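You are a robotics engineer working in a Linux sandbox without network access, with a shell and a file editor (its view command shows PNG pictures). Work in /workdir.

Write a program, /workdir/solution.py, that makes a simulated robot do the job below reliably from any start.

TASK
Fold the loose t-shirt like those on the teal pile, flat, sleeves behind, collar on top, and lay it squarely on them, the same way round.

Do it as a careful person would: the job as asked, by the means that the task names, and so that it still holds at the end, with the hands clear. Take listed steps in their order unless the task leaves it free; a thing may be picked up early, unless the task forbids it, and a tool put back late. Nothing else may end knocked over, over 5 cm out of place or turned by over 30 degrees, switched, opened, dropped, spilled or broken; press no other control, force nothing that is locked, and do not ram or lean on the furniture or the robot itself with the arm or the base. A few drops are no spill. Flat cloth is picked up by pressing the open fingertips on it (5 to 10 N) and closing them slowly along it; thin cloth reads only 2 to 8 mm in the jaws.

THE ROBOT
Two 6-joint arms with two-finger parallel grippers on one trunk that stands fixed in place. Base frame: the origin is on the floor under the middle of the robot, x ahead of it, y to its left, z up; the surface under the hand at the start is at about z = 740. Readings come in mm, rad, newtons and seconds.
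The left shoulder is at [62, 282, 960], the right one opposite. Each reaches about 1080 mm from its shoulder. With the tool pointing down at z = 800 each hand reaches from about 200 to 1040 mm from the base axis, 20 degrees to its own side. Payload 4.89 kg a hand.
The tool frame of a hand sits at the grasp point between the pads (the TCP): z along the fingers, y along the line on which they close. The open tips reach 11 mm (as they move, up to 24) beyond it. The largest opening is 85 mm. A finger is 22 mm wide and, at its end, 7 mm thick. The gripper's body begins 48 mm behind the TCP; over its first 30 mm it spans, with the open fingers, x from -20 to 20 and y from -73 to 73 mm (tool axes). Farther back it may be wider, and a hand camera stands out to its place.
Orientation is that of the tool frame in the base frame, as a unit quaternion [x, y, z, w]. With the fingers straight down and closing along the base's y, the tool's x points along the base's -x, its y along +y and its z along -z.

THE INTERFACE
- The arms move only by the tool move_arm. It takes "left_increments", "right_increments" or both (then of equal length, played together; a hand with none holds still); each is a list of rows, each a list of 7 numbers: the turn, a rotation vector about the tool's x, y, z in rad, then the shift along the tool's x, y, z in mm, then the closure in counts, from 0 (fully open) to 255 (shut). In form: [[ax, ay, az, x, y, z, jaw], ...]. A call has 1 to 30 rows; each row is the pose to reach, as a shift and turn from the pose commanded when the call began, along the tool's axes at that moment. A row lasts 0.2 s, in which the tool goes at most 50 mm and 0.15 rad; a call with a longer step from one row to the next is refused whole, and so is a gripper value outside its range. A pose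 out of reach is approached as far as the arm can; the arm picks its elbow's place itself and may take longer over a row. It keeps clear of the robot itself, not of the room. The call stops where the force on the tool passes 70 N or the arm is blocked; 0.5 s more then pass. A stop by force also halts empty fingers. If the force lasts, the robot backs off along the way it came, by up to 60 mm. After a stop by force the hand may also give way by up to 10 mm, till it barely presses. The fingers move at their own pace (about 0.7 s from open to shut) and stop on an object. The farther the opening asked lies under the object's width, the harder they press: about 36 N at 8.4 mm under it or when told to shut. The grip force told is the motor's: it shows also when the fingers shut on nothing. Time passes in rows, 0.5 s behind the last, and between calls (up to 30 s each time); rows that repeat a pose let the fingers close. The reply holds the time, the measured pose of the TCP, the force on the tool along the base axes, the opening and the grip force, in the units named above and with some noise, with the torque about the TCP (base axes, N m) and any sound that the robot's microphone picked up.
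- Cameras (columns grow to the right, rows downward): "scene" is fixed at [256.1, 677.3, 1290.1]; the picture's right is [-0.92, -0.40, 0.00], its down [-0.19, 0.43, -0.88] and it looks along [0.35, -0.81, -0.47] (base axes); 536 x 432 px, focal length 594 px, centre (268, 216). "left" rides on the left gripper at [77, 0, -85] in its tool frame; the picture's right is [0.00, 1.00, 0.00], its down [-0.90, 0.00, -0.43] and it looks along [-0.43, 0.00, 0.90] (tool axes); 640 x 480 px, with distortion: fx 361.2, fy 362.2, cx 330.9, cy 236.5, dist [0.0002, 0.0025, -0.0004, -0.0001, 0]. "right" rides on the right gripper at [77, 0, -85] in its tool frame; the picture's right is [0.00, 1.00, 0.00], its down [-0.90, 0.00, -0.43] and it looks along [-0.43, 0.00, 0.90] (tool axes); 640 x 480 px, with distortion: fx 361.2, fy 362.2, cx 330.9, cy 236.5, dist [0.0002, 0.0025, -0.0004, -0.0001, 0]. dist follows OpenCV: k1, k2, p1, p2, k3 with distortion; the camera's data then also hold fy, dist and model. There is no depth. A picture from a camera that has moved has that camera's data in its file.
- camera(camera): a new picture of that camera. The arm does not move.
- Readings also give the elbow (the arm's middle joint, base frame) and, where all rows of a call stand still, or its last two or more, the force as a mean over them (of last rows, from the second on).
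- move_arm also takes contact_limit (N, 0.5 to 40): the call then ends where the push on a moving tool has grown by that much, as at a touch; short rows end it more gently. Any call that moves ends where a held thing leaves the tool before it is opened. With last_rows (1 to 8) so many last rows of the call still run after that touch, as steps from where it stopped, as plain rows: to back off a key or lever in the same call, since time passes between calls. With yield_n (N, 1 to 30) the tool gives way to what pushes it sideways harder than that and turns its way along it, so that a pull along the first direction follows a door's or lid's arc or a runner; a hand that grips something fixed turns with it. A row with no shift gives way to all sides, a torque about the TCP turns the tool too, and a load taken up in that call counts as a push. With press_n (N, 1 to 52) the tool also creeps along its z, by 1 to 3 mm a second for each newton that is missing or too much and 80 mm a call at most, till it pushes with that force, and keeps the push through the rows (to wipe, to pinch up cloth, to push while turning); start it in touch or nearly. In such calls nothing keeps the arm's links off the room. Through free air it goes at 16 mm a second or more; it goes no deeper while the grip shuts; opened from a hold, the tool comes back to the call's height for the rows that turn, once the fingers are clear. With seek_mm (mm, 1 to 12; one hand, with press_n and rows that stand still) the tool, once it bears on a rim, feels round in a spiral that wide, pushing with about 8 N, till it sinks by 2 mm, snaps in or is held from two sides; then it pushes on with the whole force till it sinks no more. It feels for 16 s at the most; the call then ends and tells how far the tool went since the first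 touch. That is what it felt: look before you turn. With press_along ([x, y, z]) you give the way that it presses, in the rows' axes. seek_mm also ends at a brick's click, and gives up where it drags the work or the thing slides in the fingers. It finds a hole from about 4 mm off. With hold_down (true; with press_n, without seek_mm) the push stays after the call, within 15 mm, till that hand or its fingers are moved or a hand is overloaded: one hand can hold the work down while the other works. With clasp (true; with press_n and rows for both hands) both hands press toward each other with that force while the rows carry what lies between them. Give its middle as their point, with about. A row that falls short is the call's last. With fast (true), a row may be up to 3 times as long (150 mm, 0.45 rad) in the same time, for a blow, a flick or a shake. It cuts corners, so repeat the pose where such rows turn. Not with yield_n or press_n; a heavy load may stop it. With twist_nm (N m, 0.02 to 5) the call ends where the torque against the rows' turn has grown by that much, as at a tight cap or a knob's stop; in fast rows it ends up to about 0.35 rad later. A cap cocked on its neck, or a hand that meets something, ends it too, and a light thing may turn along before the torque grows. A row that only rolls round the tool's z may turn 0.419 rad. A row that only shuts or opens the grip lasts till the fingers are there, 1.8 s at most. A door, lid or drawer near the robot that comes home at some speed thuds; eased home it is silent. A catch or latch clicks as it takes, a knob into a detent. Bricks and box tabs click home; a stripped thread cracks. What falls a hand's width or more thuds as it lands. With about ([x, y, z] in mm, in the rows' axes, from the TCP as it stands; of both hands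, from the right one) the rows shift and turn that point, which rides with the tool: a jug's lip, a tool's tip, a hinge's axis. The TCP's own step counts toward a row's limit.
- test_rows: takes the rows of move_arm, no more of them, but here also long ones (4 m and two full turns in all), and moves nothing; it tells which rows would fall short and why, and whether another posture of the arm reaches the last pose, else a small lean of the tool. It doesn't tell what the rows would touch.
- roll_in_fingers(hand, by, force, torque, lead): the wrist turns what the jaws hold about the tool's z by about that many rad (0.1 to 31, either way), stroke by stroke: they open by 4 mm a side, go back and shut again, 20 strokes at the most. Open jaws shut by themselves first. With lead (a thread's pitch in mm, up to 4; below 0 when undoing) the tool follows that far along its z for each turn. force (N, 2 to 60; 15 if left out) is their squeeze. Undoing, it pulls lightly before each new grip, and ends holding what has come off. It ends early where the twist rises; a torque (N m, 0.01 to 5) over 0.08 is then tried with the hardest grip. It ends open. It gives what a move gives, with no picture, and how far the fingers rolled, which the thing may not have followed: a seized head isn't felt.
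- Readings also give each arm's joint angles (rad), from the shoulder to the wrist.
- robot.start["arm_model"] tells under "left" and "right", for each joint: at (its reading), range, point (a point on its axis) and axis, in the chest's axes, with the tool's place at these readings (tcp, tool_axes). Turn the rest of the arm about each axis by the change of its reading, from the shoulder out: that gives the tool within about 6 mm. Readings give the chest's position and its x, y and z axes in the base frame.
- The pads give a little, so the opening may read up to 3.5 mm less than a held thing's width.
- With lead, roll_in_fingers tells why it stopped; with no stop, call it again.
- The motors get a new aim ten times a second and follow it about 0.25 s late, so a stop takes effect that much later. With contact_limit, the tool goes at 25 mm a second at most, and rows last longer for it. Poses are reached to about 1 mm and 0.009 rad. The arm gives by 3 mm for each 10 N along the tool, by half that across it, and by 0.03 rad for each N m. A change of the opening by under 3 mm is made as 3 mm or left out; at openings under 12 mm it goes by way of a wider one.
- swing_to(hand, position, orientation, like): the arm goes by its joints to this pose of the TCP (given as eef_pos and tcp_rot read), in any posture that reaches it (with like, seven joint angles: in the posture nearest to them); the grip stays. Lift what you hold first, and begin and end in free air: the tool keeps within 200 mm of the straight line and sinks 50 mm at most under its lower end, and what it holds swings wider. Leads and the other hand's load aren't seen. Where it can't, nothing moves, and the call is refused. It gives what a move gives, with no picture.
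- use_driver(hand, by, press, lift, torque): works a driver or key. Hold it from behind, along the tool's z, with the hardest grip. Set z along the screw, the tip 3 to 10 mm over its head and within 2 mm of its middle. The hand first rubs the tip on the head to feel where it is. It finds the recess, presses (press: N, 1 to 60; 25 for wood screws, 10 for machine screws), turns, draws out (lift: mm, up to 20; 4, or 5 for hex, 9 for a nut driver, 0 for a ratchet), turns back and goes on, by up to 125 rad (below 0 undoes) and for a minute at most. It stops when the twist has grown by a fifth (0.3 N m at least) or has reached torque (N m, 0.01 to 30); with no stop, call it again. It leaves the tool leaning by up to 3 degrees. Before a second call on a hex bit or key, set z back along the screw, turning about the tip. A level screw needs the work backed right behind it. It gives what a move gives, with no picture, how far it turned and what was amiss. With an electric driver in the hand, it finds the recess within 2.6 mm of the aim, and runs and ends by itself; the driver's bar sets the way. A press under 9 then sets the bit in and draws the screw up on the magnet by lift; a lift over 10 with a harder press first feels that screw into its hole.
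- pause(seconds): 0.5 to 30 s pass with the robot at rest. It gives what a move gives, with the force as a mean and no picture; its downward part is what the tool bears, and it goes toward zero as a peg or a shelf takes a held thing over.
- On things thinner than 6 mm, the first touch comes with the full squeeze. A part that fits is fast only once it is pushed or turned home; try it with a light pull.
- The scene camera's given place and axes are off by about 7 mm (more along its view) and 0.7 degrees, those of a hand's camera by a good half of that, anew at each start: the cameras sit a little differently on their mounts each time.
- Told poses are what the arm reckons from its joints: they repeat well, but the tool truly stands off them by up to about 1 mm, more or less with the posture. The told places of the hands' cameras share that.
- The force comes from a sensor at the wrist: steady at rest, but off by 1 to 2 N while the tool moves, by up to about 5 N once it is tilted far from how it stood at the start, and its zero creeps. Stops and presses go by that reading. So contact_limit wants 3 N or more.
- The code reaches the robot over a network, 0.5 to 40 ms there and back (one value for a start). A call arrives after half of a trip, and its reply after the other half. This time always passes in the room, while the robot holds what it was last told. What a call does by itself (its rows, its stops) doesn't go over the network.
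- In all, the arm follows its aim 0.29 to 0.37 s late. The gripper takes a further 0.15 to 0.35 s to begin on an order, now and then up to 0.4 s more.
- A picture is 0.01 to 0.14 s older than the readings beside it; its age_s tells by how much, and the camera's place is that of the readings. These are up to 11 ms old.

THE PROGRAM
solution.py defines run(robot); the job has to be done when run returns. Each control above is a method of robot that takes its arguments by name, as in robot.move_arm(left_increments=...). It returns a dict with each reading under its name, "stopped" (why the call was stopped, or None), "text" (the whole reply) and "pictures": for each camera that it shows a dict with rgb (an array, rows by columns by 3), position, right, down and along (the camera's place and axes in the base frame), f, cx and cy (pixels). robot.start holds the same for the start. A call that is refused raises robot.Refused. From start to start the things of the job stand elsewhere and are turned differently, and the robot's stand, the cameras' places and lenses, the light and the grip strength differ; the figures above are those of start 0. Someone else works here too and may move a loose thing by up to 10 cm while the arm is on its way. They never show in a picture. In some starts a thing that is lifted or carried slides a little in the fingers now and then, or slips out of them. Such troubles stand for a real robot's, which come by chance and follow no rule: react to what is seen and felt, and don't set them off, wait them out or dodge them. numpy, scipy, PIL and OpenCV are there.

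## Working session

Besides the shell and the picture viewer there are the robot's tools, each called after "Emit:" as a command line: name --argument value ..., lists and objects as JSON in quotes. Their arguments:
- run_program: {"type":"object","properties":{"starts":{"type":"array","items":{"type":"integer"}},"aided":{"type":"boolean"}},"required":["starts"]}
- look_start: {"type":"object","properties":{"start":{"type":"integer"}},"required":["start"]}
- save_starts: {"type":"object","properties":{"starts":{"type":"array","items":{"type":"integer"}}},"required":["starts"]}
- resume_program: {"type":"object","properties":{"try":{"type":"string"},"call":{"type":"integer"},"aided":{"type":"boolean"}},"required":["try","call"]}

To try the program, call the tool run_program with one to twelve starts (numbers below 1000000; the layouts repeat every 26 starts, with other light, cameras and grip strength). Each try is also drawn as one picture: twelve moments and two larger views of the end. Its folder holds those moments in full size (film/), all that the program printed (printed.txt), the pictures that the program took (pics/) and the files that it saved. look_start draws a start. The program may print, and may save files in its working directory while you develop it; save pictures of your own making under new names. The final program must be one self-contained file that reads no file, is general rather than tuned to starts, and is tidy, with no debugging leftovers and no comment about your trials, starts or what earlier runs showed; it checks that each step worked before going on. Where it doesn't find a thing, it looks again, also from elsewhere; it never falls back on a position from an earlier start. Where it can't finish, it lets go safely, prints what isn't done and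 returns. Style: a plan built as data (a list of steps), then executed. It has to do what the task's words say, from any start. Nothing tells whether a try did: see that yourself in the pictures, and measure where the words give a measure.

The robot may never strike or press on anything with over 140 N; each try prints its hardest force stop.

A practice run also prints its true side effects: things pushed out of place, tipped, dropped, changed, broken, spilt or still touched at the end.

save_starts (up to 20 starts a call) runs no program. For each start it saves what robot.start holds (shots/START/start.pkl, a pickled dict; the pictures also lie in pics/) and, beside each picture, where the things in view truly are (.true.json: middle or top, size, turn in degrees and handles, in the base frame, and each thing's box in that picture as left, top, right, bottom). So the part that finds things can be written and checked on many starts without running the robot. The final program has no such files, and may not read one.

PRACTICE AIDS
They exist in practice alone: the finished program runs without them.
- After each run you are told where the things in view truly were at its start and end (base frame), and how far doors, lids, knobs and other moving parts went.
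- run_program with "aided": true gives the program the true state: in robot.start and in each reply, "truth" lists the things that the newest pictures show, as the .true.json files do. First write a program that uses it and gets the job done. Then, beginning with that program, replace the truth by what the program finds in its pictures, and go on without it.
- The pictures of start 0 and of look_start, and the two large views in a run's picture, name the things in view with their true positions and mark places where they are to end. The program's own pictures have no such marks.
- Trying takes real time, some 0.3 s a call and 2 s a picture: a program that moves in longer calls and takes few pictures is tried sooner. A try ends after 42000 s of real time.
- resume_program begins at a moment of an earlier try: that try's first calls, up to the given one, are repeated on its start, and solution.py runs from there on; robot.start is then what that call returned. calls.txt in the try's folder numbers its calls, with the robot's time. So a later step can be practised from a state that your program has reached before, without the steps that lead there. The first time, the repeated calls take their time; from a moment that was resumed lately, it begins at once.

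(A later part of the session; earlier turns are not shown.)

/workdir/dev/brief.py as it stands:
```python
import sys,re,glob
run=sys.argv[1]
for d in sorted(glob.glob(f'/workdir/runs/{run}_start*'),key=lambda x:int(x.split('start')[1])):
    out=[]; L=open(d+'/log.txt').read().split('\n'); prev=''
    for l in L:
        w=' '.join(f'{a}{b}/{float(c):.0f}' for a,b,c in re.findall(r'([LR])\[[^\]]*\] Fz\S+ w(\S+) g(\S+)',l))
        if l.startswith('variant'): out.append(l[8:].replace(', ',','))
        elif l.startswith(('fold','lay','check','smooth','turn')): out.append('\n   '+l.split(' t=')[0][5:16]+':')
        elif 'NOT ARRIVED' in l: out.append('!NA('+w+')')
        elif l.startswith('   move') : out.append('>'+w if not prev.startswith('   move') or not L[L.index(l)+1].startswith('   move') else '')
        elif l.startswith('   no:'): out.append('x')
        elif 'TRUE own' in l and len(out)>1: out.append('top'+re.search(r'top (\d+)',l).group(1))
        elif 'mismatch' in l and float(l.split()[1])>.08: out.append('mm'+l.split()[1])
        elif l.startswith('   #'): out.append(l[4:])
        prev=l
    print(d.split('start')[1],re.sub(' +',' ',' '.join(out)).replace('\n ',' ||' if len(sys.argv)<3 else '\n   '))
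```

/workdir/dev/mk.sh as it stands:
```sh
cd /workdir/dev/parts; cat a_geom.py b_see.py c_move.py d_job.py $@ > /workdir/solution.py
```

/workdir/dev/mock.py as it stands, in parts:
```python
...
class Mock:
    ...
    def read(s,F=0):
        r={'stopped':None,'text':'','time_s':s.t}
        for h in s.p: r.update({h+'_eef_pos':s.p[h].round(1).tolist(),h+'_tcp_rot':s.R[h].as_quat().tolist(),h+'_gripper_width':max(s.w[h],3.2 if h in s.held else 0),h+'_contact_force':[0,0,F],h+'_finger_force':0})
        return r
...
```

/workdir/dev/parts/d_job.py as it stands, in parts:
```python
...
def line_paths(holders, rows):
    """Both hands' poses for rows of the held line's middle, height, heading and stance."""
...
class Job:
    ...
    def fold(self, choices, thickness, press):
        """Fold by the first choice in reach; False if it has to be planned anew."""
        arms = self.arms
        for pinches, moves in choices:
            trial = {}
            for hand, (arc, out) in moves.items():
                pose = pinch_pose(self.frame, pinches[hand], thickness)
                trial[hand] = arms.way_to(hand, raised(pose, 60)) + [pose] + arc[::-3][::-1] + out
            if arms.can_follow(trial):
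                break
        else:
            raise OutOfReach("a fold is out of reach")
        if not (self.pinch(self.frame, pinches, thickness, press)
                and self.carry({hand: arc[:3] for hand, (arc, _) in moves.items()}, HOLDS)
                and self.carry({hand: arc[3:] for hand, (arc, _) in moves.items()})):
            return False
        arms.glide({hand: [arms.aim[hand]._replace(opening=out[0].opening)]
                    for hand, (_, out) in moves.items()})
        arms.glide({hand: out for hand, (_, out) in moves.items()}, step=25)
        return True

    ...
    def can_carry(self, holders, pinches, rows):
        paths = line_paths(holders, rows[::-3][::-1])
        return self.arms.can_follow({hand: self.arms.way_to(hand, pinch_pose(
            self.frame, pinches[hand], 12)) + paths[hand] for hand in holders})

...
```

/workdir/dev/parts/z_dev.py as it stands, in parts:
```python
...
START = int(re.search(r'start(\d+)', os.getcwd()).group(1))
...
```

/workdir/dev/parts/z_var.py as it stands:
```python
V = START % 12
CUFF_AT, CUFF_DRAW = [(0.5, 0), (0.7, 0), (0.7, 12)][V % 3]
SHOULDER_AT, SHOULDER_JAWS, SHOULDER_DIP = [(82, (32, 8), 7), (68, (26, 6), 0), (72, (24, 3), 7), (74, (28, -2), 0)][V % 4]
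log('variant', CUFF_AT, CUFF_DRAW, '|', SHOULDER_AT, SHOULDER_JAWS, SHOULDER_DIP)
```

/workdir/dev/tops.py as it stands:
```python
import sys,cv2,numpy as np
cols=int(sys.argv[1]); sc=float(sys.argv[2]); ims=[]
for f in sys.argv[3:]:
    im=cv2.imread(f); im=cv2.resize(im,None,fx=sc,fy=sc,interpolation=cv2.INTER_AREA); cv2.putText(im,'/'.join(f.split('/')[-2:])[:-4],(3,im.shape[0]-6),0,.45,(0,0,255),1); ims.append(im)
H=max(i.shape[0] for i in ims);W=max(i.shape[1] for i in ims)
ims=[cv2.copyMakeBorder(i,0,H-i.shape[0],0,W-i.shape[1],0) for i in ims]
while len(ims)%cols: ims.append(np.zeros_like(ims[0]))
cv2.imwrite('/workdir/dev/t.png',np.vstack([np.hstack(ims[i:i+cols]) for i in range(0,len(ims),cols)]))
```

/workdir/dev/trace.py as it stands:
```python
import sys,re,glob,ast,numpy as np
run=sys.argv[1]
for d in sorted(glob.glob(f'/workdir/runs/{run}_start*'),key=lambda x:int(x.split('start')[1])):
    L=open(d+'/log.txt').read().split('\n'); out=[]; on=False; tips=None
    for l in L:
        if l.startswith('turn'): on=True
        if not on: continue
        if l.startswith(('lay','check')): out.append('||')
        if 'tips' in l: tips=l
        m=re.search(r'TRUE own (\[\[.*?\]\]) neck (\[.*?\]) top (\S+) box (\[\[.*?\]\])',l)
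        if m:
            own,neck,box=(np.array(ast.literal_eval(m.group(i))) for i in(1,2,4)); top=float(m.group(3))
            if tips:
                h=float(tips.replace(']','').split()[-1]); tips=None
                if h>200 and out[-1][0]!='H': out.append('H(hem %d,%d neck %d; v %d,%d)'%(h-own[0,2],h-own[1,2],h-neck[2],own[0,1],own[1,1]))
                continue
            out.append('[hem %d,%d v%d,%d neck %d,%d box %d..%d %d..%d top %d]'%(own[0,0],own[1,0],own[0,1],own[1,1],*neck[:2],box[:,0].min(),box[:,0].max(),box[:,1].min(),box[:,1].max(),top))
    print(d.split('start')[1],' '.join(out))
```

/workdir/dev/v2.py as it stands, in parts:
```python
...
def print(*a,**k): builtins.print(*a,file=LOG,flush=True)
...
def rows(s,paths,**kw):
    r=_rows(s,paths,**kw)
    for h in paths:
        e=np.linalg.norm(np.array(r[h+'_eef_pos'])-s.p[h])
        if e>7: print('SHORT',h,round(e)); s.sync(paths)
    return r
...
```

```bash
cd /workdir; python3 - <<'EOF'
p='/workdir/dev/parts/d_job.py'; s=open(p).read()
s=s.replace('paths = line_paths(holders, rows[::-3][::-1])','paths = line_paths(holders, rows[::-1 - len(rows) // 28][::-1])')
s=s.replace('[pose] + arc[::-3][::-1] + out','[pose] + arc + out')
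open(p,'w').write(s)
EOF
sh dev/mk.sh z_dev.py z_var.py; (python3 dev/mock.py 7,4 & python3 dev/mock.py 22,13; wait); for s in 7 22; do sed -n '/^turn/,$p' /tmp/m/000_start$s/log.txt | cut -c1-150| head -16; done; python3 dev/mock.py 0 1 4 8 12; grep -E '^[a-z]|press 6|#' /tmp/m/000_start0/log.txt | cut -c1-120
```

```text
22 t=106 [-126. -104.] [128. 104.] ['t69 right short row 3 reach 39']
7 t=105 [-127. -104.] [126. 103.] ['t69 right short row 3 reach 30']
13 t=105 [-128. -104.] [126. 104.] ['t94 right short row 13 reach 3', 't97 right short row 0 reach 6']
4 t=105 [-128. -104.] [125. 104.] ["t97 short row 2 arms (-19, 'w3', 'sh')"]
turn the folded shirt t=57.3  
   no: right short row 23 reach 38
   no: right short row 23 reach 30
   # turn [585.  -4.] -> [518. 234.  18. 110.]
   mismatch 0.00
   mismatch 0.00
   press 3  t=61.0 L[588.  72. 776.] Fz7 w30.000000000000007 g0 R[589. -80. 776.] Fz7 w30.000000000000007 g0 
   press 6  t=62.7 L[575.  72. 776.] Fz7 w3.2 g0 R[576. -80. 776.] Fz7 w3.2 g0 
   move 2  t=63.6 L[575.  72. 801.] Fz0 w3.2 g0 R[576. -80. 801.] Fz0 w3.2 g0 
   move 21  t=68.3 L[446. 208. 782.] Fz0 w3.2 g0 R[590. 260. 782.] Fz0 w3.2 g0 
   sides [-102.4  104.2] [-103.6  103.8] [-103.6  103.5] ends [-122.   123.9] [-128.1  123.1] [-121.   124.9] [-127.7  124.9] [-120.4  121.8] at [554.
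   real 2
lay the shirt on the pile t=73.8  
   mismatch 0.00 pile 0.00 0.00
   mismatch 0.00 pile 0.00 0.00
   no: left short row 18 reach 32
turn the folded shirt t=57.5  
   # turn [539.  23.] -> [498. 261.  18. 102.]
   mismatch 0.00
   mismatch 0.00
   press 3  t=61.2 L[536.  98. 776.] Fz7 w30.000000000000007 g0 R[548. -53. 776.] Fz7 w30.000000000000007 g0 
   press 6  t=62.9 L[523.  98. 776.] Fz7 w3.2 g0 R[535. -54. 776.] Fz7 w3.2 g0 
   move 2  t=63.8 L[523.  98. 801.] Fz0 w3.2 g0 R[535. -54. 801.] Fz0 w3.2 g0 
   move 21  t=68.5 L[423. 245. 782.] Fz0 w3.2 g0 R[572. 277. 782.] Fz0 w3.2 g0 
   sides [-103.8  104.5] [-102.9  103.1] [-101.6  102.9] ends [-119.9  124. ] [-128.   123.9] [-117.9  123.5] [-127.4  123. ] [-119.5  124.4] at [519.
   real 1
lay the shirt on the pile t=74.0  
   mismatch 0.00 pile 0.00 0.00
   mismatch 0.00 pile 0.00 0.00
   no: short row 27 arms (-14, 'w1', 'upper')
   no: short row 27 arms (-16, 'w2', 'upper')
   no: short row 27 arms (-11, 'w2', 'upper')
0 t=165 [-129. -104.] [126. 103.] ["t157 short row 0 arms (-1, 'w1', 'upper')"]
variant 0.5 0 | 82 (32, 8) 7
find the shirt t=0.0  
find the pile t=5.4  
fold the left side in t=10.0  
   press 6  t=19.0 L[592. 343. 768.] Fz6 w0.0 g0 R[281. 218. 768.] Fz6 w3.2 g0 
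   press 6  t=34.5 L[596. 338. 768.] Fz6 w3.2 g0 R[282. 212. 767.] Fz6 w0.0 g0 
   press 6  t=50.0 L[600. 334. 767.] Fz6 w3.2 g0 R[283. 206. 767.] Fz6 w3.2 g0 
fold the right side in t=58.7  
   press 6  t=66.1 R[ 659. -112.  768.] Fz6 w0.0 g0 L[326. -81. 768.] Fz6 w3.2 g0 
   press 6  t=81.6 R[ 662. -106.  768.] Fz6 w3.2 g0 L[325. -76. 767.] Fz6 w3.2 g0 
fold the collar end onto the hem t=90.3  
   press 6  t=96.1 L[719. 213. 772.] Fz8 w3.2 g0 R[742.  50. 772.] Fz8 w0.0 g0 
   press 6  t=108.8 L[711. 211. 772.] Fz8 w3.2 g0 R[735.  49. 772.] Fz8 w3.2 g0 
turn the folded shirt t=117.7  
   # turn [509.  98.] -> [ 477. -148.   18. -102.]
   press 6  t=123.1 L[488. 172. 776.] Fz7 w3.2 g0 R[511.  21. 776.] Fz7 w3.2 g0 
lay the shirt on the pile t=134.2  
   # far [10. 15. 10.] near [ 0. 10. 10.]
   press 6  t=145.7 L[ 403. -129.  776.] Fz7 w3.2 g0 R[ 552. -160.  776.] Fz7 w3.2 g0 
check that it lies squarely t=158.3  
```

```bash
cd /workdir; cat > dev/pick.py <<'EOF'
# pick.py base layouts... : start numbers with these layouts, one for each variant (START % 12)
import sys
base=int(sys.argv[1]); L=list(map(int,sys.argv[2:])); free=list(range(12)); out=[]
for l in L:
    v=next(v for v in free if v%2==l%2); free.remove(v)
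    out.append(next(s for s in range(base,base+160) if s%26==l and s%12==v))
print(out)
EOF
python3 dev/pick.py 200 4 7 22 13 10 25 6 23 24 3 20 11
```

```text
[264, 241, 230, 351, 244, 233, 318, 283, 284, 237, 202, 323]
```

Emit:
run_program --starts '[264,241,230,351,244,233,318,283,284,237,202,323]' --aided true

```text
start 264: the program ran to its end; ended at 127 s after 110 calls; force stops 0; side effects: none; picture: runs/014_start264/film.png
truly, at the start (base frame, mm): teal t-shirt middle [490.0, 95.0, 742.0], its own corners (two of the hem, then the upper outer ends) [[239.0, -99.0, 742.0], [222.0, 265.0, 742.0], [604.0, 376.0, 743.0], [630.0, -173.0, 743.0]], the middle of its top edge [714.0, 106.0, 742.0], 100% lying open; folded teal t-shirt middle [380.0, -396.0, 771.0], turned -83.0 degrees; folded teal t-shirt middle [392.0, -386.0, 750.0], turned -86.0 degrees
truly, at the end (base frame, mm): teal t-shirt middle [379.0, -402.0, 791.0], its own corners (two of the hem, then the upper outer ends) [[498.0, -334.0, 791.0], [524.0, -490.0, 771.0], [484.0, -480.0, 790.0], [336.0, -389.0, 786.0]], the middle of its top edge [485.0, -364.0, 790.0], 33% lying open; folded teal t-shirt middle [380.0, -396.0, 771.0], turned -83.0 degrees; folded teal t-shirt middle [392.0, -386.0, 750.0], turned -86.0 degrees
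Stopped: the shirt does not lie squarely on the pile. Not done: check that it lies squarely

start 241: the program ran to its end; ended at 173 s after 149 calls; force stops 0; side effects: none; picture: runs/014_start241/film.png
truly, at the start (base frame, mm): teal t-shirt middle [613.0, -5.0, 742.0], its own corners (two of the hem, then the upper outer ends) [[355.0, -189.0, 742.0], [352.0, 176.0, 743.0], [738.0, 270.0, 743.0], [742.0, -278.0, 743.0]], the middle of its top edge [837.0, -3.0, 742.0], 100% lying open; folded teal t-shirt middle [439.0, -443.0, 771.0], turned -106.0 degrees; folded teal t-shirt middle [449.0, -444.0, 750.0], turned -109.0 degrees
truly, at the end (base frame, mm): teal t-shirt middle [434.0, -456.0, 791.0], its own corners (two of the hem, then the upper outer ends) [[574.0, -440.0, 795.0], [545.0, -577.0, 778.0], [493.0, -515.0, 787.0], [452.0, -483.0, 786.0]], the middle of its top edge [528.0, -493.0, 788.0], 32% lying open; folded teal t-shirt middle [437.0, -442.0, 771.0], turned -107.0 degrees; folded teal t-shirt middle [449.0, -444.0, 750.0], turned -109.0 degrees
Stopped: the shirt does not lie squarely on the pile. Not done: check that it lies squarely

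start 230: the program ran to its end; ended at 156 s after 131 calls; force stops 0; side effects: none; picture: runs/014_start230/film.png
truly, at the start (base frame, mm): teal t-shirt middle [569.0, 25.0, 742.0], its own corners (two of the hem, then the upper outer ends) [[324.0, -177.0, 742.0], [296.0, 187.0, 742.0], [674.0, 308.0, 743.0], [717.0, -239.0, 743.0]], the middle of its top edge [792.0, 42.0, 742.0], 100% lying open; folded teal t-shirt middle [431.0, -419.0, 771.0], turned -64.0 degrees; folded teal t-shirt middle [439.0, -410.0, 750.0], turned -67.0 degrees
truly, at the end (base frame, mm): teal t-shirt middle [427.0, -428.0, 793.0], its own corners (two of the hem, then the upper outer ends) [[519.0, -316.0, 796.0], [572.0, -432.0, 792.0], [465.0, -396.0, 793.0], [394.0, -391.0, 786.0]], the middle of its top edge [527.0, -391.0, 787.0], 31% lying open; folded teal t-shirt middle [431.0, -419.0, 771.0], turned -64.0 degrees; folded teal t-shirt middle [439.0, -410.0, 750.0], turned -67.0 degrees

start 351: the program ran to its end; ended at 71 s after 63 calls; force stops 0; side effects: none; picture: runs/014_start351/film.png
truly, at the start (base frame, mm): teal t-shirt middle [531.0, 143.0, 742.0], its own corners (two of the hem, then the upper outer ends) [[280.0, -51.0, 742.0], [263.0, 314.0, 742.0], [645.0, 423.0, 743.0], [670.0, -125.0, 743.0]], the middle of its top edge [755.0, 154.0, 742.0], 100% lying open; folded teal t-shirt middle [365.0, -282.0, 771.0], turned -98.0 degrees; folded teal t-shirt middle [374.0, -286.0, 750.0], turned -100.0 degrees
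truly, at the end (base frame, mm): teal t-shirt middle [573.0, 142.0, 748.0], its own corners (two of the hem, then the upper outer ends) [[334.0, 91.0, 767.0], [332.0, 199.0, 764.0], [695.0, 117.0, 755.0], [700.0, 170.0, 762.0]], the middle of its top edge [780.0, 145.0, 742.0], 52% lying open
Stopped: the cloth's edge is not in sight. Not done: fold the collar end onto the hem; turn the folded shirt; lay the shirt on the pile; check that it lies squarely

start 244: the program ran to its end; ended at 126 s after 105 calls; force stops 0; side effects: none; picture: runs/014_start244/film.png
truly, at the start (base frame, mm): teal t-shirt middle [482.0, -89.0, 742.0], its own corners (two of the hem, then the upper outer ends) [[219.0, -267.0, 742.0], [226.0, 98.0, 742.0], [614.0, 183.0, 743.0], [604.0, -366.0, 743.0]], the middle of its top edge [706.0, -93.0, 742.0], 100% lying open; folded teal t-shirt middle [404.0, -559.0, 771.0], turned -92.0 degrees; folded teal t-shirt middle [413.0, -557.0, 750.0], turned -94.0 degrees
truly, at the end (base frame, mm): teal t-shirt middle [392.0, -566.0, 793.0], its own corners (two of the hem, then the upper outer ends) [[517.0, -543.0, 792.0], [504.0, -631.0, 796.0], [402.0, -626.0, 790.0], [387.0, -487.0, 791.0]], the middle of its top edge [503.0, -554.0, 793.0], 28% lying open; folded teal t-shirt middle [404.0, -559.0, 771.0], turned -92.0 degrees; folded teal t-shirt middle [413.0, -557.0, 750.0], turned -94.0 degrees

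start 233: the program ran to its end; ended at 142 s after 120 calls; force stops 0; side effects: none; picture: runs/014_start233/film.png
truly, at the start (base frame, mm): teal t-shirt middle [507.0, -13.0, 742.0], its own corners (two of the hem, then the upper outer ends) [[276.0, -232.0, 742.0], [224.0, 129.0, 742.0], [593.0, 276.0, 743.0], [672.0, -267.0, 743.0]], the middle of its top edge [729.0, 19.0, 742.0], 100% lying open; folded teal t-shirt middle [403.0, -457.0, 771.0], turned -90.0 degrees; folded teal t-shirt middle [412.0, -453.0, 750.0], turned -92.0 degrees
truly, at the end (base frame, mm): teal t-shirt middle [388.0, -460.0, 792.0], its own corners (two of the hem, then the upper outer ends) [[522.0, -402.0, 793.0], [527.0, -530.0, 791.0], [419.0, -448.0, 791.0], [374.0, -497.0, 786.0]], the middle of its top edge [493.0, -464.0, 787.0], 31% lying open; folded teal t-shirt middle [401.0, -457.0, 771.0], turned -89.0 degrees; folded teal t-shirt middle [410.0, -453.0, 750.0], turned -92.0 degrees

start 318: the program ran to its end; ended at 156 s after 128 calls; force stops 0; side effects: none; picture: runs/014_start318/film.png
truly, at the start (base frame, mm): teal t-shirt middle [531.0, 20.0, 742.0], its own corners (two of the hem, then the upper outer ends) [[277.0, -170.0, 742.0], [266.0, 194.0, 742.0], [649.0, 299.0, 743.0], [666.0, -250.0, 743.0]], the middle of its top edge [755.0, 27.0, 742.0], 100% lying open; folded teal t-shirt middle [510.0, -477.0, 771.0], turned -73.0 degrees; folded teal t-shirt middle [520.0, -464.0, 750.0], turned -75.0 degrees
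truly, at the end (base frame, mm): teal t-shirt middle [506.0, -484.0, 791.0], its own corners (two of the hem, then the upper outer ends) [[618.0, -417.0, 794.0], [646.0, -492.0, 796.0], [573.0, -483.0, 788.0], [559.0, -469.0, 787.0]], the middle of its top edge [609.0, -457.0, 791.0], 32% lying open; folded teal t-shirt middle [510.0, -477.0, 771.0], turned -73.0 degrees; folded teal t-shirt middle [520.0, -464.0, 750.0], turned -75.0 degrees

start 283: the program ran to its end; ended at 72 s after 64 calls; force stops 0; side effects: none; picture: runs/014_start283/film.png
truly, at the start (base frame, mm): teal t-shirt middle [547.0, 162.0, 742.0], its own corners (two of the hem, then the upper outer ends) [[270.0, 6.0, 742.0], [307.0, 369.0, 742.0], [700.0, 423.0, 743.0], [646.0, -124.0, 743.0]], the middle of its top edge [770.0, 140.0, 742.0], 100% lying open; folded teal t-shirt middle [513.0, -363.0, 771.0], turned -113.0 degrees; folded teal t-shirt middle [523.0, -359.0, 750.0], turned -115.0 degrees
truly, at the end (base frame, mm): teal t-shirt middle [608.0, 158.0, 748.0], its own corners (two of the hem, then the upper outer ends) [[365.0, 140.0, 766.0], [380.0, 240.0, 757.0], [714.0, 94.0, 748.0], [729.0, 184.0, 766.0]], the middle of its top edge [812.0, 147.0, 742.0], 51% lying open
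Stopped: the cloth's edge is not in sight. Not done: fold the collar end onto the hem; turn the folded shirt; lay the shirt on the pile; check that it lies squarely

start 284: the program ran to its end; ended at 127 s after 101 calls; force stops 0; side effects: none; picture: runs/014_start284/film.png
truly, at the start (base frame, mm): teal t-shirt middle [488.0, 24.0, 742.0], its own corners (two of the hem, then the upper outer ends) [[213.0, -134.0, 742.0], [245.0, 229.0, 742.0], [639.0, 287.0, 743.0], [590.0, -260.0, 743.0]], the middle of its top edge [711.0, 5.0, 742.0], 100% lying open; folded teal t-shirt middle [438.0, -489.0, 771.0], turned -100.0 degrees; folded teal t-shirt middle [447.0, -493.0, 750.0], turned -102.0 degrees
truly, at the end (base frame, mm): teal t-shirt middle [427.0, -499.0, 790.0], its own corners (two of the hem, then the upper outer ends) [[559.0, -482.0, 789.0], [533.0, -637.0, 767.0], [500.0, -573.0, 787.0], [406.0, -439.0, 792.0]], the middle of its top edge [525.0, -504.0, 788.0], 32% lying open; folded teal t-shirt middle [437.0, -489.0, 771.0], turned -100.0 degrees; folded teal t-shirt middle [447.0, -493.0, 750.0], turned -102.0 degrees

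start 237: the program ran to its end; ended at 86 s after 76 calls; force stops 0; side effects: none; picture: runs/014_start237/film.png
truly, at the start (base frame, mm): teal t-shirt middle [497.0, -31.0, 742.0], its own corners (two of the hem, then the upper outer ends) [[224.0, -192.0, 742.0], [252.0, 172.0, 742.0], [645.0, 233.0, 743.0], [602.0, -314.0, 743.0]], the middle of its top edge [720.0, -48.0, 742.0], 100% lying open; folded teal t-shirt middle [499.0, -508.0, 771.0], turned -112.0 degrees; folded teal t-shirt middle [509.0, -505.0, 750.0], turned -114.0 degrees
truly, at the end (base frame, mm): teal t-shirt middle [459.0, -45.0, 761.0], its own corners (two of the hem, then the upper outer ends) [[413.0, -180.0, 768.0], [364.0, -110.0, 758.0], [441.0, -57.0, 757.0], [482.0, -26.0, 759.0]], the middle of its top edge [340.0, 11.0, 756.0], 29% lying open
Stopped: the folded shirt has not the size of those on the pile. Not done: fold the collar end onto the hem; turn the folded shirt; lay the shirt on the pile; check that it lies squarely

start 202: the program ran to its end; ended at 15 s after 22 calls; force stops 0; side effects: none; picture: runs/014_start202/film.png
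truly, at the start (base frame, mm): teal t-shirt middle [491.0, 147.0, 742.0], its own corners (two of the hem, then the upper outer ends) [[230.0, -34.0, 742.0], [233.0, 331.0, 743.0], [620.0, 420.0, 743.0], [616.0, -128.0, 743.0]], the middle of its top edge [715.0, 145.0, 742.0], 100% lying open; folded teal t-shirt middle [480.0, -384.0, 771.0], turned -75.0 degrees; folded teal t-shirt middle [490.0, -371.0, 750.0], turned -78.0 degrees
truly, at the end (base frame, mm): teal t-shirt middle [491.0, 147.0, 742.0], its own corners (two of the hem, then the upper outer ends) [[230.0, -34.0, 742.0], [233.0, 331.0, 743.0], [620.0, 420.0, 743.0], [616.0, -128.0, 743.0]], the middle of its top edge [715.0, 145.0, 742.0], 100% lying open; folded teal t-shirt middle [480.0, -384.0, 771.0], turned -75.0 degrees
Stopped: a fold is out of reach. Not done: fold the left side in; fold the right side in; fold the collar end onto the hem; turn the folded shirt; lay the shirt on the pile; check that it lies squarely

start 323: the program ran to its end; ended at 126 s after 101 calls; force stops 0; side effects: none; picture: runs/014_start323/film.png
truly, at the start (base frame, mm): teal t-shirt middle [568.0, 101.0, 742.0], its own corners (two of the hem, then the upper outer ends) [[314.0, -89.0, 742.0], [303.0, 275.0, 742.0], [686.0, 380.0, 743.0], [703.0, -169.0, 743.0]], the middle of its top edge [792.0, 108.0, 742.0], 100% lying open; folded teal t-shirt middle [568.0, -345.0, 771.0], turned -87.0 degrees; folded teal t-shirt middle [578.0, -339.0, 750.0], turned -90.0 degrees
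truly, at the end (base frame, mm): teal t-shirt middle [570.0, -339.0, 791.0], its own corners (two of the hem, then the upper outer ends) [[704.0, -240.0, 791.0], [701.0, -415.0, 794.0], [606.0, -327.0, 787.0], [593.0, -279.0, 786.0]], the middle of its top edge [670.0, -342.0, 793.0], 33% lying open; folded teal t-shirt middle [568.0, -345.0, 771.0], turned -87.0 degrees; folded teal t-shirt middle [578.0, -339.0, 750.0], turned -90.0 degrees
Stopped: the shirt does not lie squarely on the pile. Not done: check that it lies squarely
```

```bash
cd /workdir; python3 dev/brief.py 014; python3 dev/tops.py 4 0.9 runs/014_start{264,241,230,244,233,318,284,323}/end.png; cp dev/t.png dev/t1.png; cat runs/014_start202/log.txt | tail -9 | cut -c1-200;  sed -n '/^fold the collar/,$p' runs/014_start351/log.txt | cut -c1-250
```

```text
202 0.7 0 | 72 (24,3) 7  ||the left si: x x x x x x x x STOP a fold is out of reach
230 0.7 12 | 72 (24,3) 7  ||the left si: >L3.5/12 R3.5/34 >L3.5/10 R3.5/34 top48  ||the right s: >R3.2/34 L3.5/34 >R2.7/34 L3.5/34 top40  ||the collar : !NA(L5.9/4 R0.0/26) >L3.5/34 R0.0/27 top40 !NA(L3.5/34 R0.0/19) >L3.5/34 R0.0/20 top40 >L3.5/4 R2.4/15 >L3.5/5 R2.4/15 top47  ||the folded : turn [527. 28.] -> [484. 265. 18. 102.] >L7.3/8 R7.3/6 >L6.8/7 R6.8/5 top42  ||he shirt on: x x x x far [10. 15. 10.] near [-15. 10. 10.] >L7.3/7 R6.8/8 >L6.8/6 R6.5/6 mm0.11 >L6.5/5 R6.5/6  ||that it li: top75
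233 0.7 12 | 68 (26,6) 0  ||the left si: >L3.5/10 R3.5/39 >L3.1/9 R3.5/38 top39  ||the right s: >R3.9/14 L3.1/39 >R3.5/13 L3.1/39 top45  ||the collar : x >L1.6/39 R0.0/31 >L1.6/39 R0.0/32 top47 >L4.7/5 R2.0/37 >L4.3/4 R2.0/38 top42  ||the folded : turn [505. -4.] -> [462. 233. 18. 102.] >L7.0/34 R5.1/39 >L6.2/32 R4.7/39 top40  ||he shirt on: x x x x x x x x far [10. 15. 10.] near [-30. 10. 10.] >L5.9/23 R8.2/17 >L5.1/39 R6.6/14 mm0.11 >L5.1/39 R6.6/13  ||that it li: top71
237 0.5 0 | 68 (26,6) 0  ||the left si: >L4.3/6 R3.5/29 >L4.1/5 R3.5/29 top28  ||the right s: >R2.9/41 L3.2/40 >R2.9/41 L3.2/41 top35  ||the collar : x >L1.2/40 R2.3/41 >L1.2/41 R2.3/41 top62 >L2.0/41 R3.2/41 >L2.0/41 R3.2/41 top68 STOP the folded shirt has not the size of those on the pile
241 0.7 0 | 68 (26,6) 0  ||the left si: >L3.9/6 R3.1/40 >L3.6/5 R3.1/40 top37  ||the right s: >R2.8/40 L3.1/40 >R2.8/40 L2.8/39 top36  ||the collar : >L1.7/40 R0.0/14 >L1.7/40 R0.0/14 top36 >L2.8/40 R0.0/31 >L2.8/40 R0.0/31 top36 >L3.9/40 R2.0/6 >L3.9/40 R2.0/6 top54  ||the folded : x x turn [579. 9.] -> [509. 244. 18. 110.] >L1.1/40 R8.1/6 >L1.1/40 R8.1/6 top47 turn [567. 9.] -> [525. 246. 18. 102.] >L3.1/40 R6.4/33 !NA(L69.2/0 R68.9/0) top45  ||he shirt on: x far [25. 22. 10.] near [ 0. 10. 10.] >L7.3/15 R3.6/39 >L6.7/13 R3.1/40 >L6.4/12 R3.1/39  ||that it li: STOP the shirt does not lie squarely on the pile top77
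244 0.7 0 | 82 (32,8) 7  ||the left si: >L3.2/41 R3.2/41 >L2.8/41 R3.2/41 top30  ||the right s: >R4.4/5 L2.0/41 >R2.4/41 L2.0/40 top38  ||the collar : x x >L6.0/12 R5.2/5 >L4.4/41 R5.2/5 top41  ||the folded : turn [516. -84.] -> [478. 158. 18. 102.] >L6.4/33 R4.4/41 >L6.0/31 R3.6/41 top37  ||he shirt on: x x x x x x far [30. 34. 10.] near [-15. 10. 10.] >L5.2/40 R7.6/11 >L4.8/40 R7.2/8 >L4.8/41 R7.2/8  ||that it li: !NA(L84.8/0) top77
264 0.5 0 | 82 (32,8) 7  ||the left si: >L3.2/33 R4.5/9 >L3.2/32 R4.0/9 top26  ||the right s: >R4.0/8 L3.5/13 >R4.0/7 L3.5/12 top27  ||the collar : x x mm0.12 >L6.0/21 R2.8/14 >L4.8/33 R2.8/13 top40  ||the folded : turn [534. 105.] -> [ 498. -138. 18. -102.] >L1.5/32 R6.8/16 >L1.5/33 R6.5/14 top40  ||he shirt on: x x x x x x x x far [10. 15. 10.] near [-30. 10. 10.] >L6.5/28 R2.0/33 >L6.5/27 R2.0/33 >L6.0/26 R2.0/33 !NA(L80.5/0 R85.2/0)  ||that it li: !NA(L85.2/0) STOP the shirt does not lie squarely on the pile top77
283 0.7 0 | 74 (28,-2) 0  ||the left si: >L2.6/25 R2.6/25 >L2.3/25 R2.6/25 top21  ||the right s: x >L4.3/4 R3.6/24 >L4.0/3 R3.6/25 top38  ||the collar : x x x >L2.3/7 R0.0/21 >L2.3/7 R0.0/20 top40 STOP the cloth's edge is not in sight
284 0.7 12 | 82 (32,8) 7  ||the left si: >L2.4/26 R5.3/3 >L1.9/26 R4.8/3 top34  ||the right s: >R2.9/5 L2.9/25 >R2.4/4 L2.9/26 top43  ||the collar : x >L2.9/26 R1.9/17 >L2.4/26 R1.9/16 top50  ||the folded : turn [485. 28.] -> [451. 272. 18. 102.] >L6.0/11 R5.3/18 >L4.3/26 R4.3/16 top43  ||he shirt on: x x far [25. 22. 10.] near [ 0. 22. 10.] >L6.5/16 R4.3/26 >L5.3/25 R3.6/26 >L5.3/26 R3.6/26 !NA(L69.1/0 R68.4/0)  ||that it li: top79
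318 0.5 0 | 72 (24,3) 7  ||the left si: >L4.4/5 R3.2/35 >L4.0/5 R3.2/34 top23  ||the right s: >R4.4/6 L3.6/35 >R4.0/5 L3.2/35 top30  ||the collar : >L0.4/0 R0.0/0 >L0.4/0 R0.0/0 top30 >L1.1/35 R0.0/28 >L1.1/35 R0.0/28 top29 >L2.1/35 R2.1/13 >L2.1/35 R2.1/12 top53  ||the folded : turn [487. 20.] -> [447. 260. 18. 102.] >L5.1/4 R6.5/6 >L4.8/4 R4.0/35 top49  ||he shirt on: x far [25. 22. 10.] near [ 0. 10. 10.] >L6.8/16 R4.4/32 >L6.1/13 R4.4/31 >L5.1/35 R4.4/30  ||that it li: top73
323 0.7 12 | 74 (28,-2) 0  ||the left si: >L3.1/5 R4.8/5 >L2.7/4 R4.4/4 top33  ||the right s: x >L4.4/7 R4.4/4 >L4.0/6 R4.4/4 top39  ||the collar : x >L2.1/4 R2.1/26 >L2.1/4 R2.1/26 top43  ||the folded : turn [570. 104.] -> [ 561. -137. 18. -94.] mm0.09 >L6.7/10 R6.7/8 >L6.1/8 R6.3/7 top38  ||he shirt on: far [10. 15. 10.] near [ 0. 10. 10.] >L2.7/26 R6.3/16 >L2.7/26 R5.7/26 mm0.12 >L2.7/26 R5.2/26  ||that it li: STOP the shirt does not lie squarely on the pile top77
351 0.5 0 | 74 (28,-2) 0  ||the left si: >L4.4/6 R3.6/34 >L4.0/5 R3.1/35 top28  ||the right s: x >L4.0/6 R3.6/35 >L4.0/6 R3.1/35 top34  ||the collar : x x x >L1.3/12 R0.0/26 >L1.3/12 R0.0/27 top37 STOP the cloth's edge is not in sight
   no: left hand would fall short: row 3 (row 3: the arm would meet the other arm; short by 11.0 mm and 0.0 rad; another posture of the arm reaches
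   no: left hand would fall short: row 2, 3, 4, 5, 6, 7, 8 (row 2: the arm would meet the robot's body; short by 20.0 mm and 0.192 rad; another pos
   no: left hand would fall short: row 3 (row 3: the arm would meet the other arm; short by 11.0 mm and 0.0 rad; another posture of the arm reaches
   no: left hand would fall short: row 2, 3, 4, 5, 6, 7, 8, 9 (row 2: the arm would meet the robot's body; short by 20.0 mm and 0.192 rad; another 
   no: left hand would fall short: row 3 (row 3: the arm would meet the other arm; short by 11.0 mm and 0.0 rad; another posture of the arm reaches
   no: left hand would fall short: row 2, 3, 4, 5, 6, 7, 8, 9, 10 (row 2: the arm would meet the robot's body; short by 20.0 mm and 0.192 rad; anot
   no: left hand would fall short: row 3 (row 3: the arm would meet the other arm; short by 11.0 mm and 0.0 rad; another posture of the arm reaches
   no: left hand would fall short: row 2, 3, 4, 5, 6, 7, 8, 9, 10, 11, 12, 13, 14, 15, 16 (row 2: the arm would meet the robot's body; short by 20.
   # STOP a fold is out of reach
fold the collar end onto the hem t=52.4  
   no: left hand would fall short: row 19, 20, 21, 22, 23 (row 19: the arm would meet the robot's body; short by 19.0 mm and 0.017 rad; no clear po
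   no: left hand would fall short: row 23, 24, 25, 26 (row 23: the arm would meet the robot's body; short by 17.0 mm and 0.017 rad; no clear postur
   no: left hand would fall short: row 25, 26 (row 25: the arm would meet the robot's body; short by 13.0 mm and 0.0 rad; another posture of the ar
   mismatch 0.00
   mismatch 0.06
   press 3  t=57.6 L[736. 230. 767.] Fz8.8 w28.3 g1.4 R[744.  81. 768.] Fz6.9 w27.9 g0.8 
   press 6  t=59.5 L[725. 228. 767.] Fz7.1 w1.7 g13.9 R[732.  81. 768.] Fz6.9 w0.0 g27.0 
   move 3  t=60.8 L[812. 232. 774.] Fz-0.2 w1.3 g12.2 R[820.  84. 774.] Fz-0.1 w0.0 g26.4 
   move 4  t=62.4 L[725. 228. 773.] Fz-0.1 w1.3 g12.4 R[732.  81. 773.] Fz0.0 w0.0 g26.7 
   TRUE own [[7, -119, 27], [7, -11, 24], [369, -100, 15], [375, -47, 22]] neck [454, -73, 2] top 37.0 box [[3, 35], [3, -172], [449, -168], [437, 19]] open 0.52
   not seen
   # STOP the cloth's edge is not in sight
```

View /workdir/dev/t1.png

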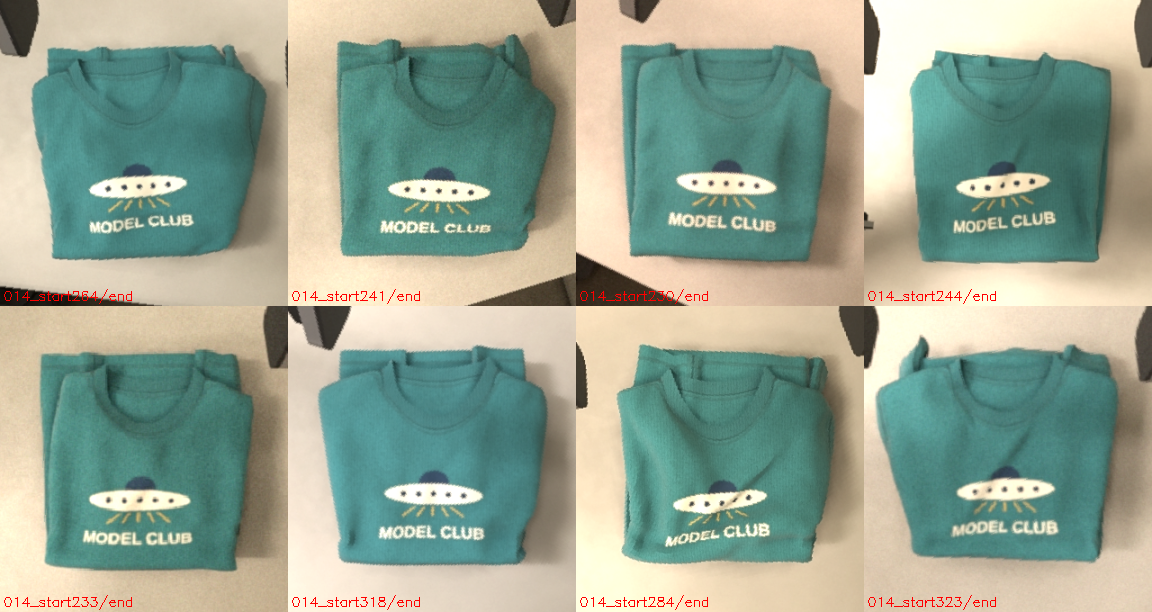

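```bash
cd /workdir; sed -i "s/g=dict(re.findall(r'(\[LR\])\\\\\[\[^\\\\\]\]\*\\\\\] Fz\\\\S+ w(\\\\S+)',re.search(r'move 3 (.\*)'/g=dict(re.findall(r'([LR])\\\\[[^\\\\]]*\\\\] Fz\\\\S+ w(\\\\S+)',re.search(r'move \\\\d+ (.*)'/" dev/hover.py; grep -n "move" dev/hover.py; python3 dev/hover.py 014 'fold the collar' 264 244 284 233 241 318 323 ; cp dev/t.png dev/t2.png; python3 dev/strip.py 014 1 264 351 318 237 241 244 283 230 233 284 323; cp dev/t.png dev/t1.png; python3 dev/trace.py 014
```

```text
7:    g=dict(re.findall(r'([LR])\[[^\]]*\] Fz\S+ w(\S+)',re.search(r'move \d+ (.*)',L[m.end():]).group(1)))
202 
230 [hem -111,-111 v-40,49 neck -103,9 box -116..116 -104..104 top 42] || || [hem 123,121 v56,-71 neck 98,-15 box -121..118 -116..112 top 75]
233 [hem -115,-116 v-62,57 neck -102,3 box -122..116 -110..107 top 40] || || [hem 119,124 v55,-73 neck 90,-7 box -123..120 -111..116 top 71]
237 
241 [hem -119,-113 v-43,42 neck -94,20 box -123..117 -103..105 top 47] [hem -118,-113 v-45,42 neck -93,21 box -122..119 -104..106 top 45] || || [hem 127,139 v43,-96 neck 99,-21 box -115..127 -117..108 top 77]
244 [hem -107,-101 v-43,35 neck -106,-18 box -111..118 -100..105 top 37] || || [hem 111,100 v23,-66 neck 97,11 box -122..117 -122..99 top 77]
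264 [hem -118,-108 v-36,47 neck -111,-8 box -122..112 -103..111 top 40] || || [hem 122,129 v49,-109 neck 106,20 box -119..129 -109..110 top 77]
283 
284 [hem -110,-116 v-50,44 neck -93,-8 box -121..116 -109..108 top 43] || || [hem 120,121 v30,-127 neck 90,2 box -114..130 -138..109 top 79]
318 [hem -113,-115 v-48,35 neck -46,24 box -121..117 -113..99 top 49] || || [hem 121,126 v29,-51 neck 101,-7 box -119..126 -105..107 top 73]
323 [hem -121,-116 v-43,50 neck -102,-15 box -127..113 -106..113 top 38] || || [hem 139,128 v99,-76 neck 100,-1 box -117..139 -120..107 top 77]
351 
```

View /workdir/dev/t2.png

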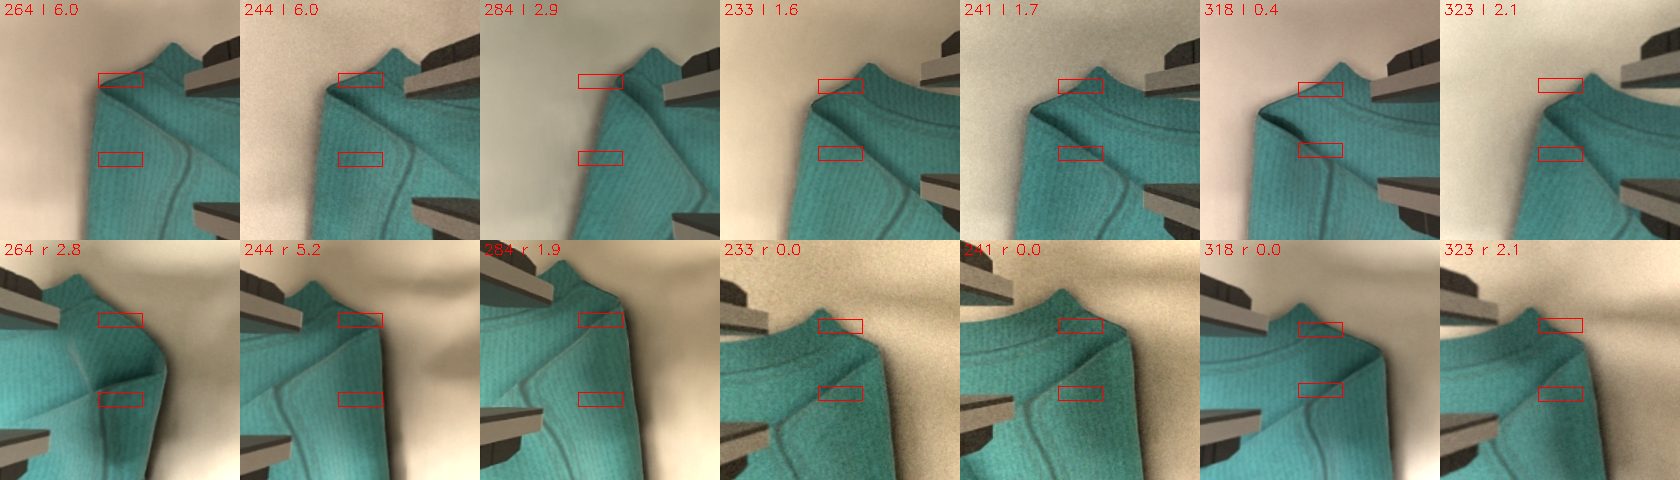

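View /workdir/dev/t1.png

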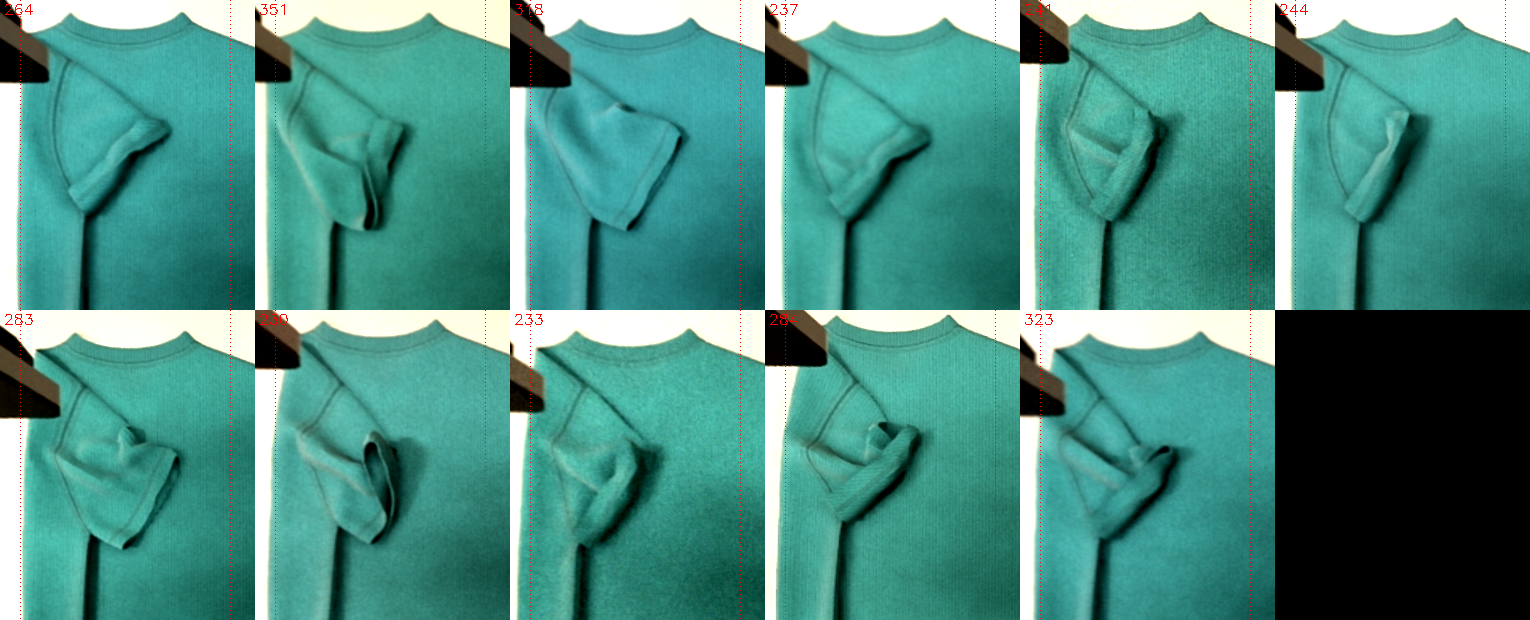

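```bash
cd /workdir; python3 dev/strip.py 014 2 264 351 318 237 241 244 283 230 233 284 323; cp dev/t.png dev/t1.png; python3 dev/tops.py 4 0.9 runs/014_start264/look3.png runs/014_start244/look3.png runs/014_start284/look3.png runs/014_start323/look3.png runs/014_start230/look5.png runs/014_start233/look4.png runs/014_start241/look5.png runs/014_start318/look5.png runs/014_start237/look4.png;  for s in 264 351 318 237 241 244 283 230 233 284 323; do echo $s $(grep sides runs/014_start$s/log.txt | sed -n 2p | cut -c1-100); done
```

```text
264 sides [-102.8 98.2] [-110.5 99.6] [-106.1 100.9] [-98.9 100.6] [-103.8 97.2] ends [ 1.3 4
351 sides [-91. 98.] [-110.5 101. ] [-110.5 102.5] [-103.2 100.9] [-97.5 99.1] ends [ 1.4 483.
318 sides [-107.9 97.7] [-112.7 100.3] [-111.5 103. ] [-107.4 105.6] [-105. 105.1] ends [ 0.4
237 sides [-117.2 93. ] [-115.5 97.6] [-112.2 100.9] [-101.8 102.4] [-105.1 99.1] ends [ -1.9
241 sides [-103.1 102.4] [-107.3 102.7] [-108.5 103. ] [-102.2 101.8] [-94.4 97.6] ends [ 3.2 4
244 sides [-102.1 103.4] [-107.7 105.3] [-107.4 105.7] [-101. 103.] [-94.7 100.3] ends [ 0.7 482
283 sides [-106.5 100.5] [-111.1 101.9] [-108.2 101.9] [-102.3 100.2] [-93.6 95.4] ends [ 0.7 4
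230 sides [-103.8 98.7] [-109.1 102.4] [-111.4 103.1] [-103.3 100.8] [-93.7 90.8] ends [ 0.6 4
233 sides [-97.8 109.2] [-110.7 111.4] [-110. 109.] [-102. 103.6] [-95.5 95.1] ends [ 2.9 483.
284 sides [-100.4 108.1] [-113.6 111.4] [-113.3 110.2] [-107. 106.] [-97.7 92.8] ends [ 2.9 485
323 sides [-103.5 105. ] [-112.1 105.4] [-110.1 105.9] [-103.8 104.7] [-92.9 94.6] ends [ 1.4 4
```

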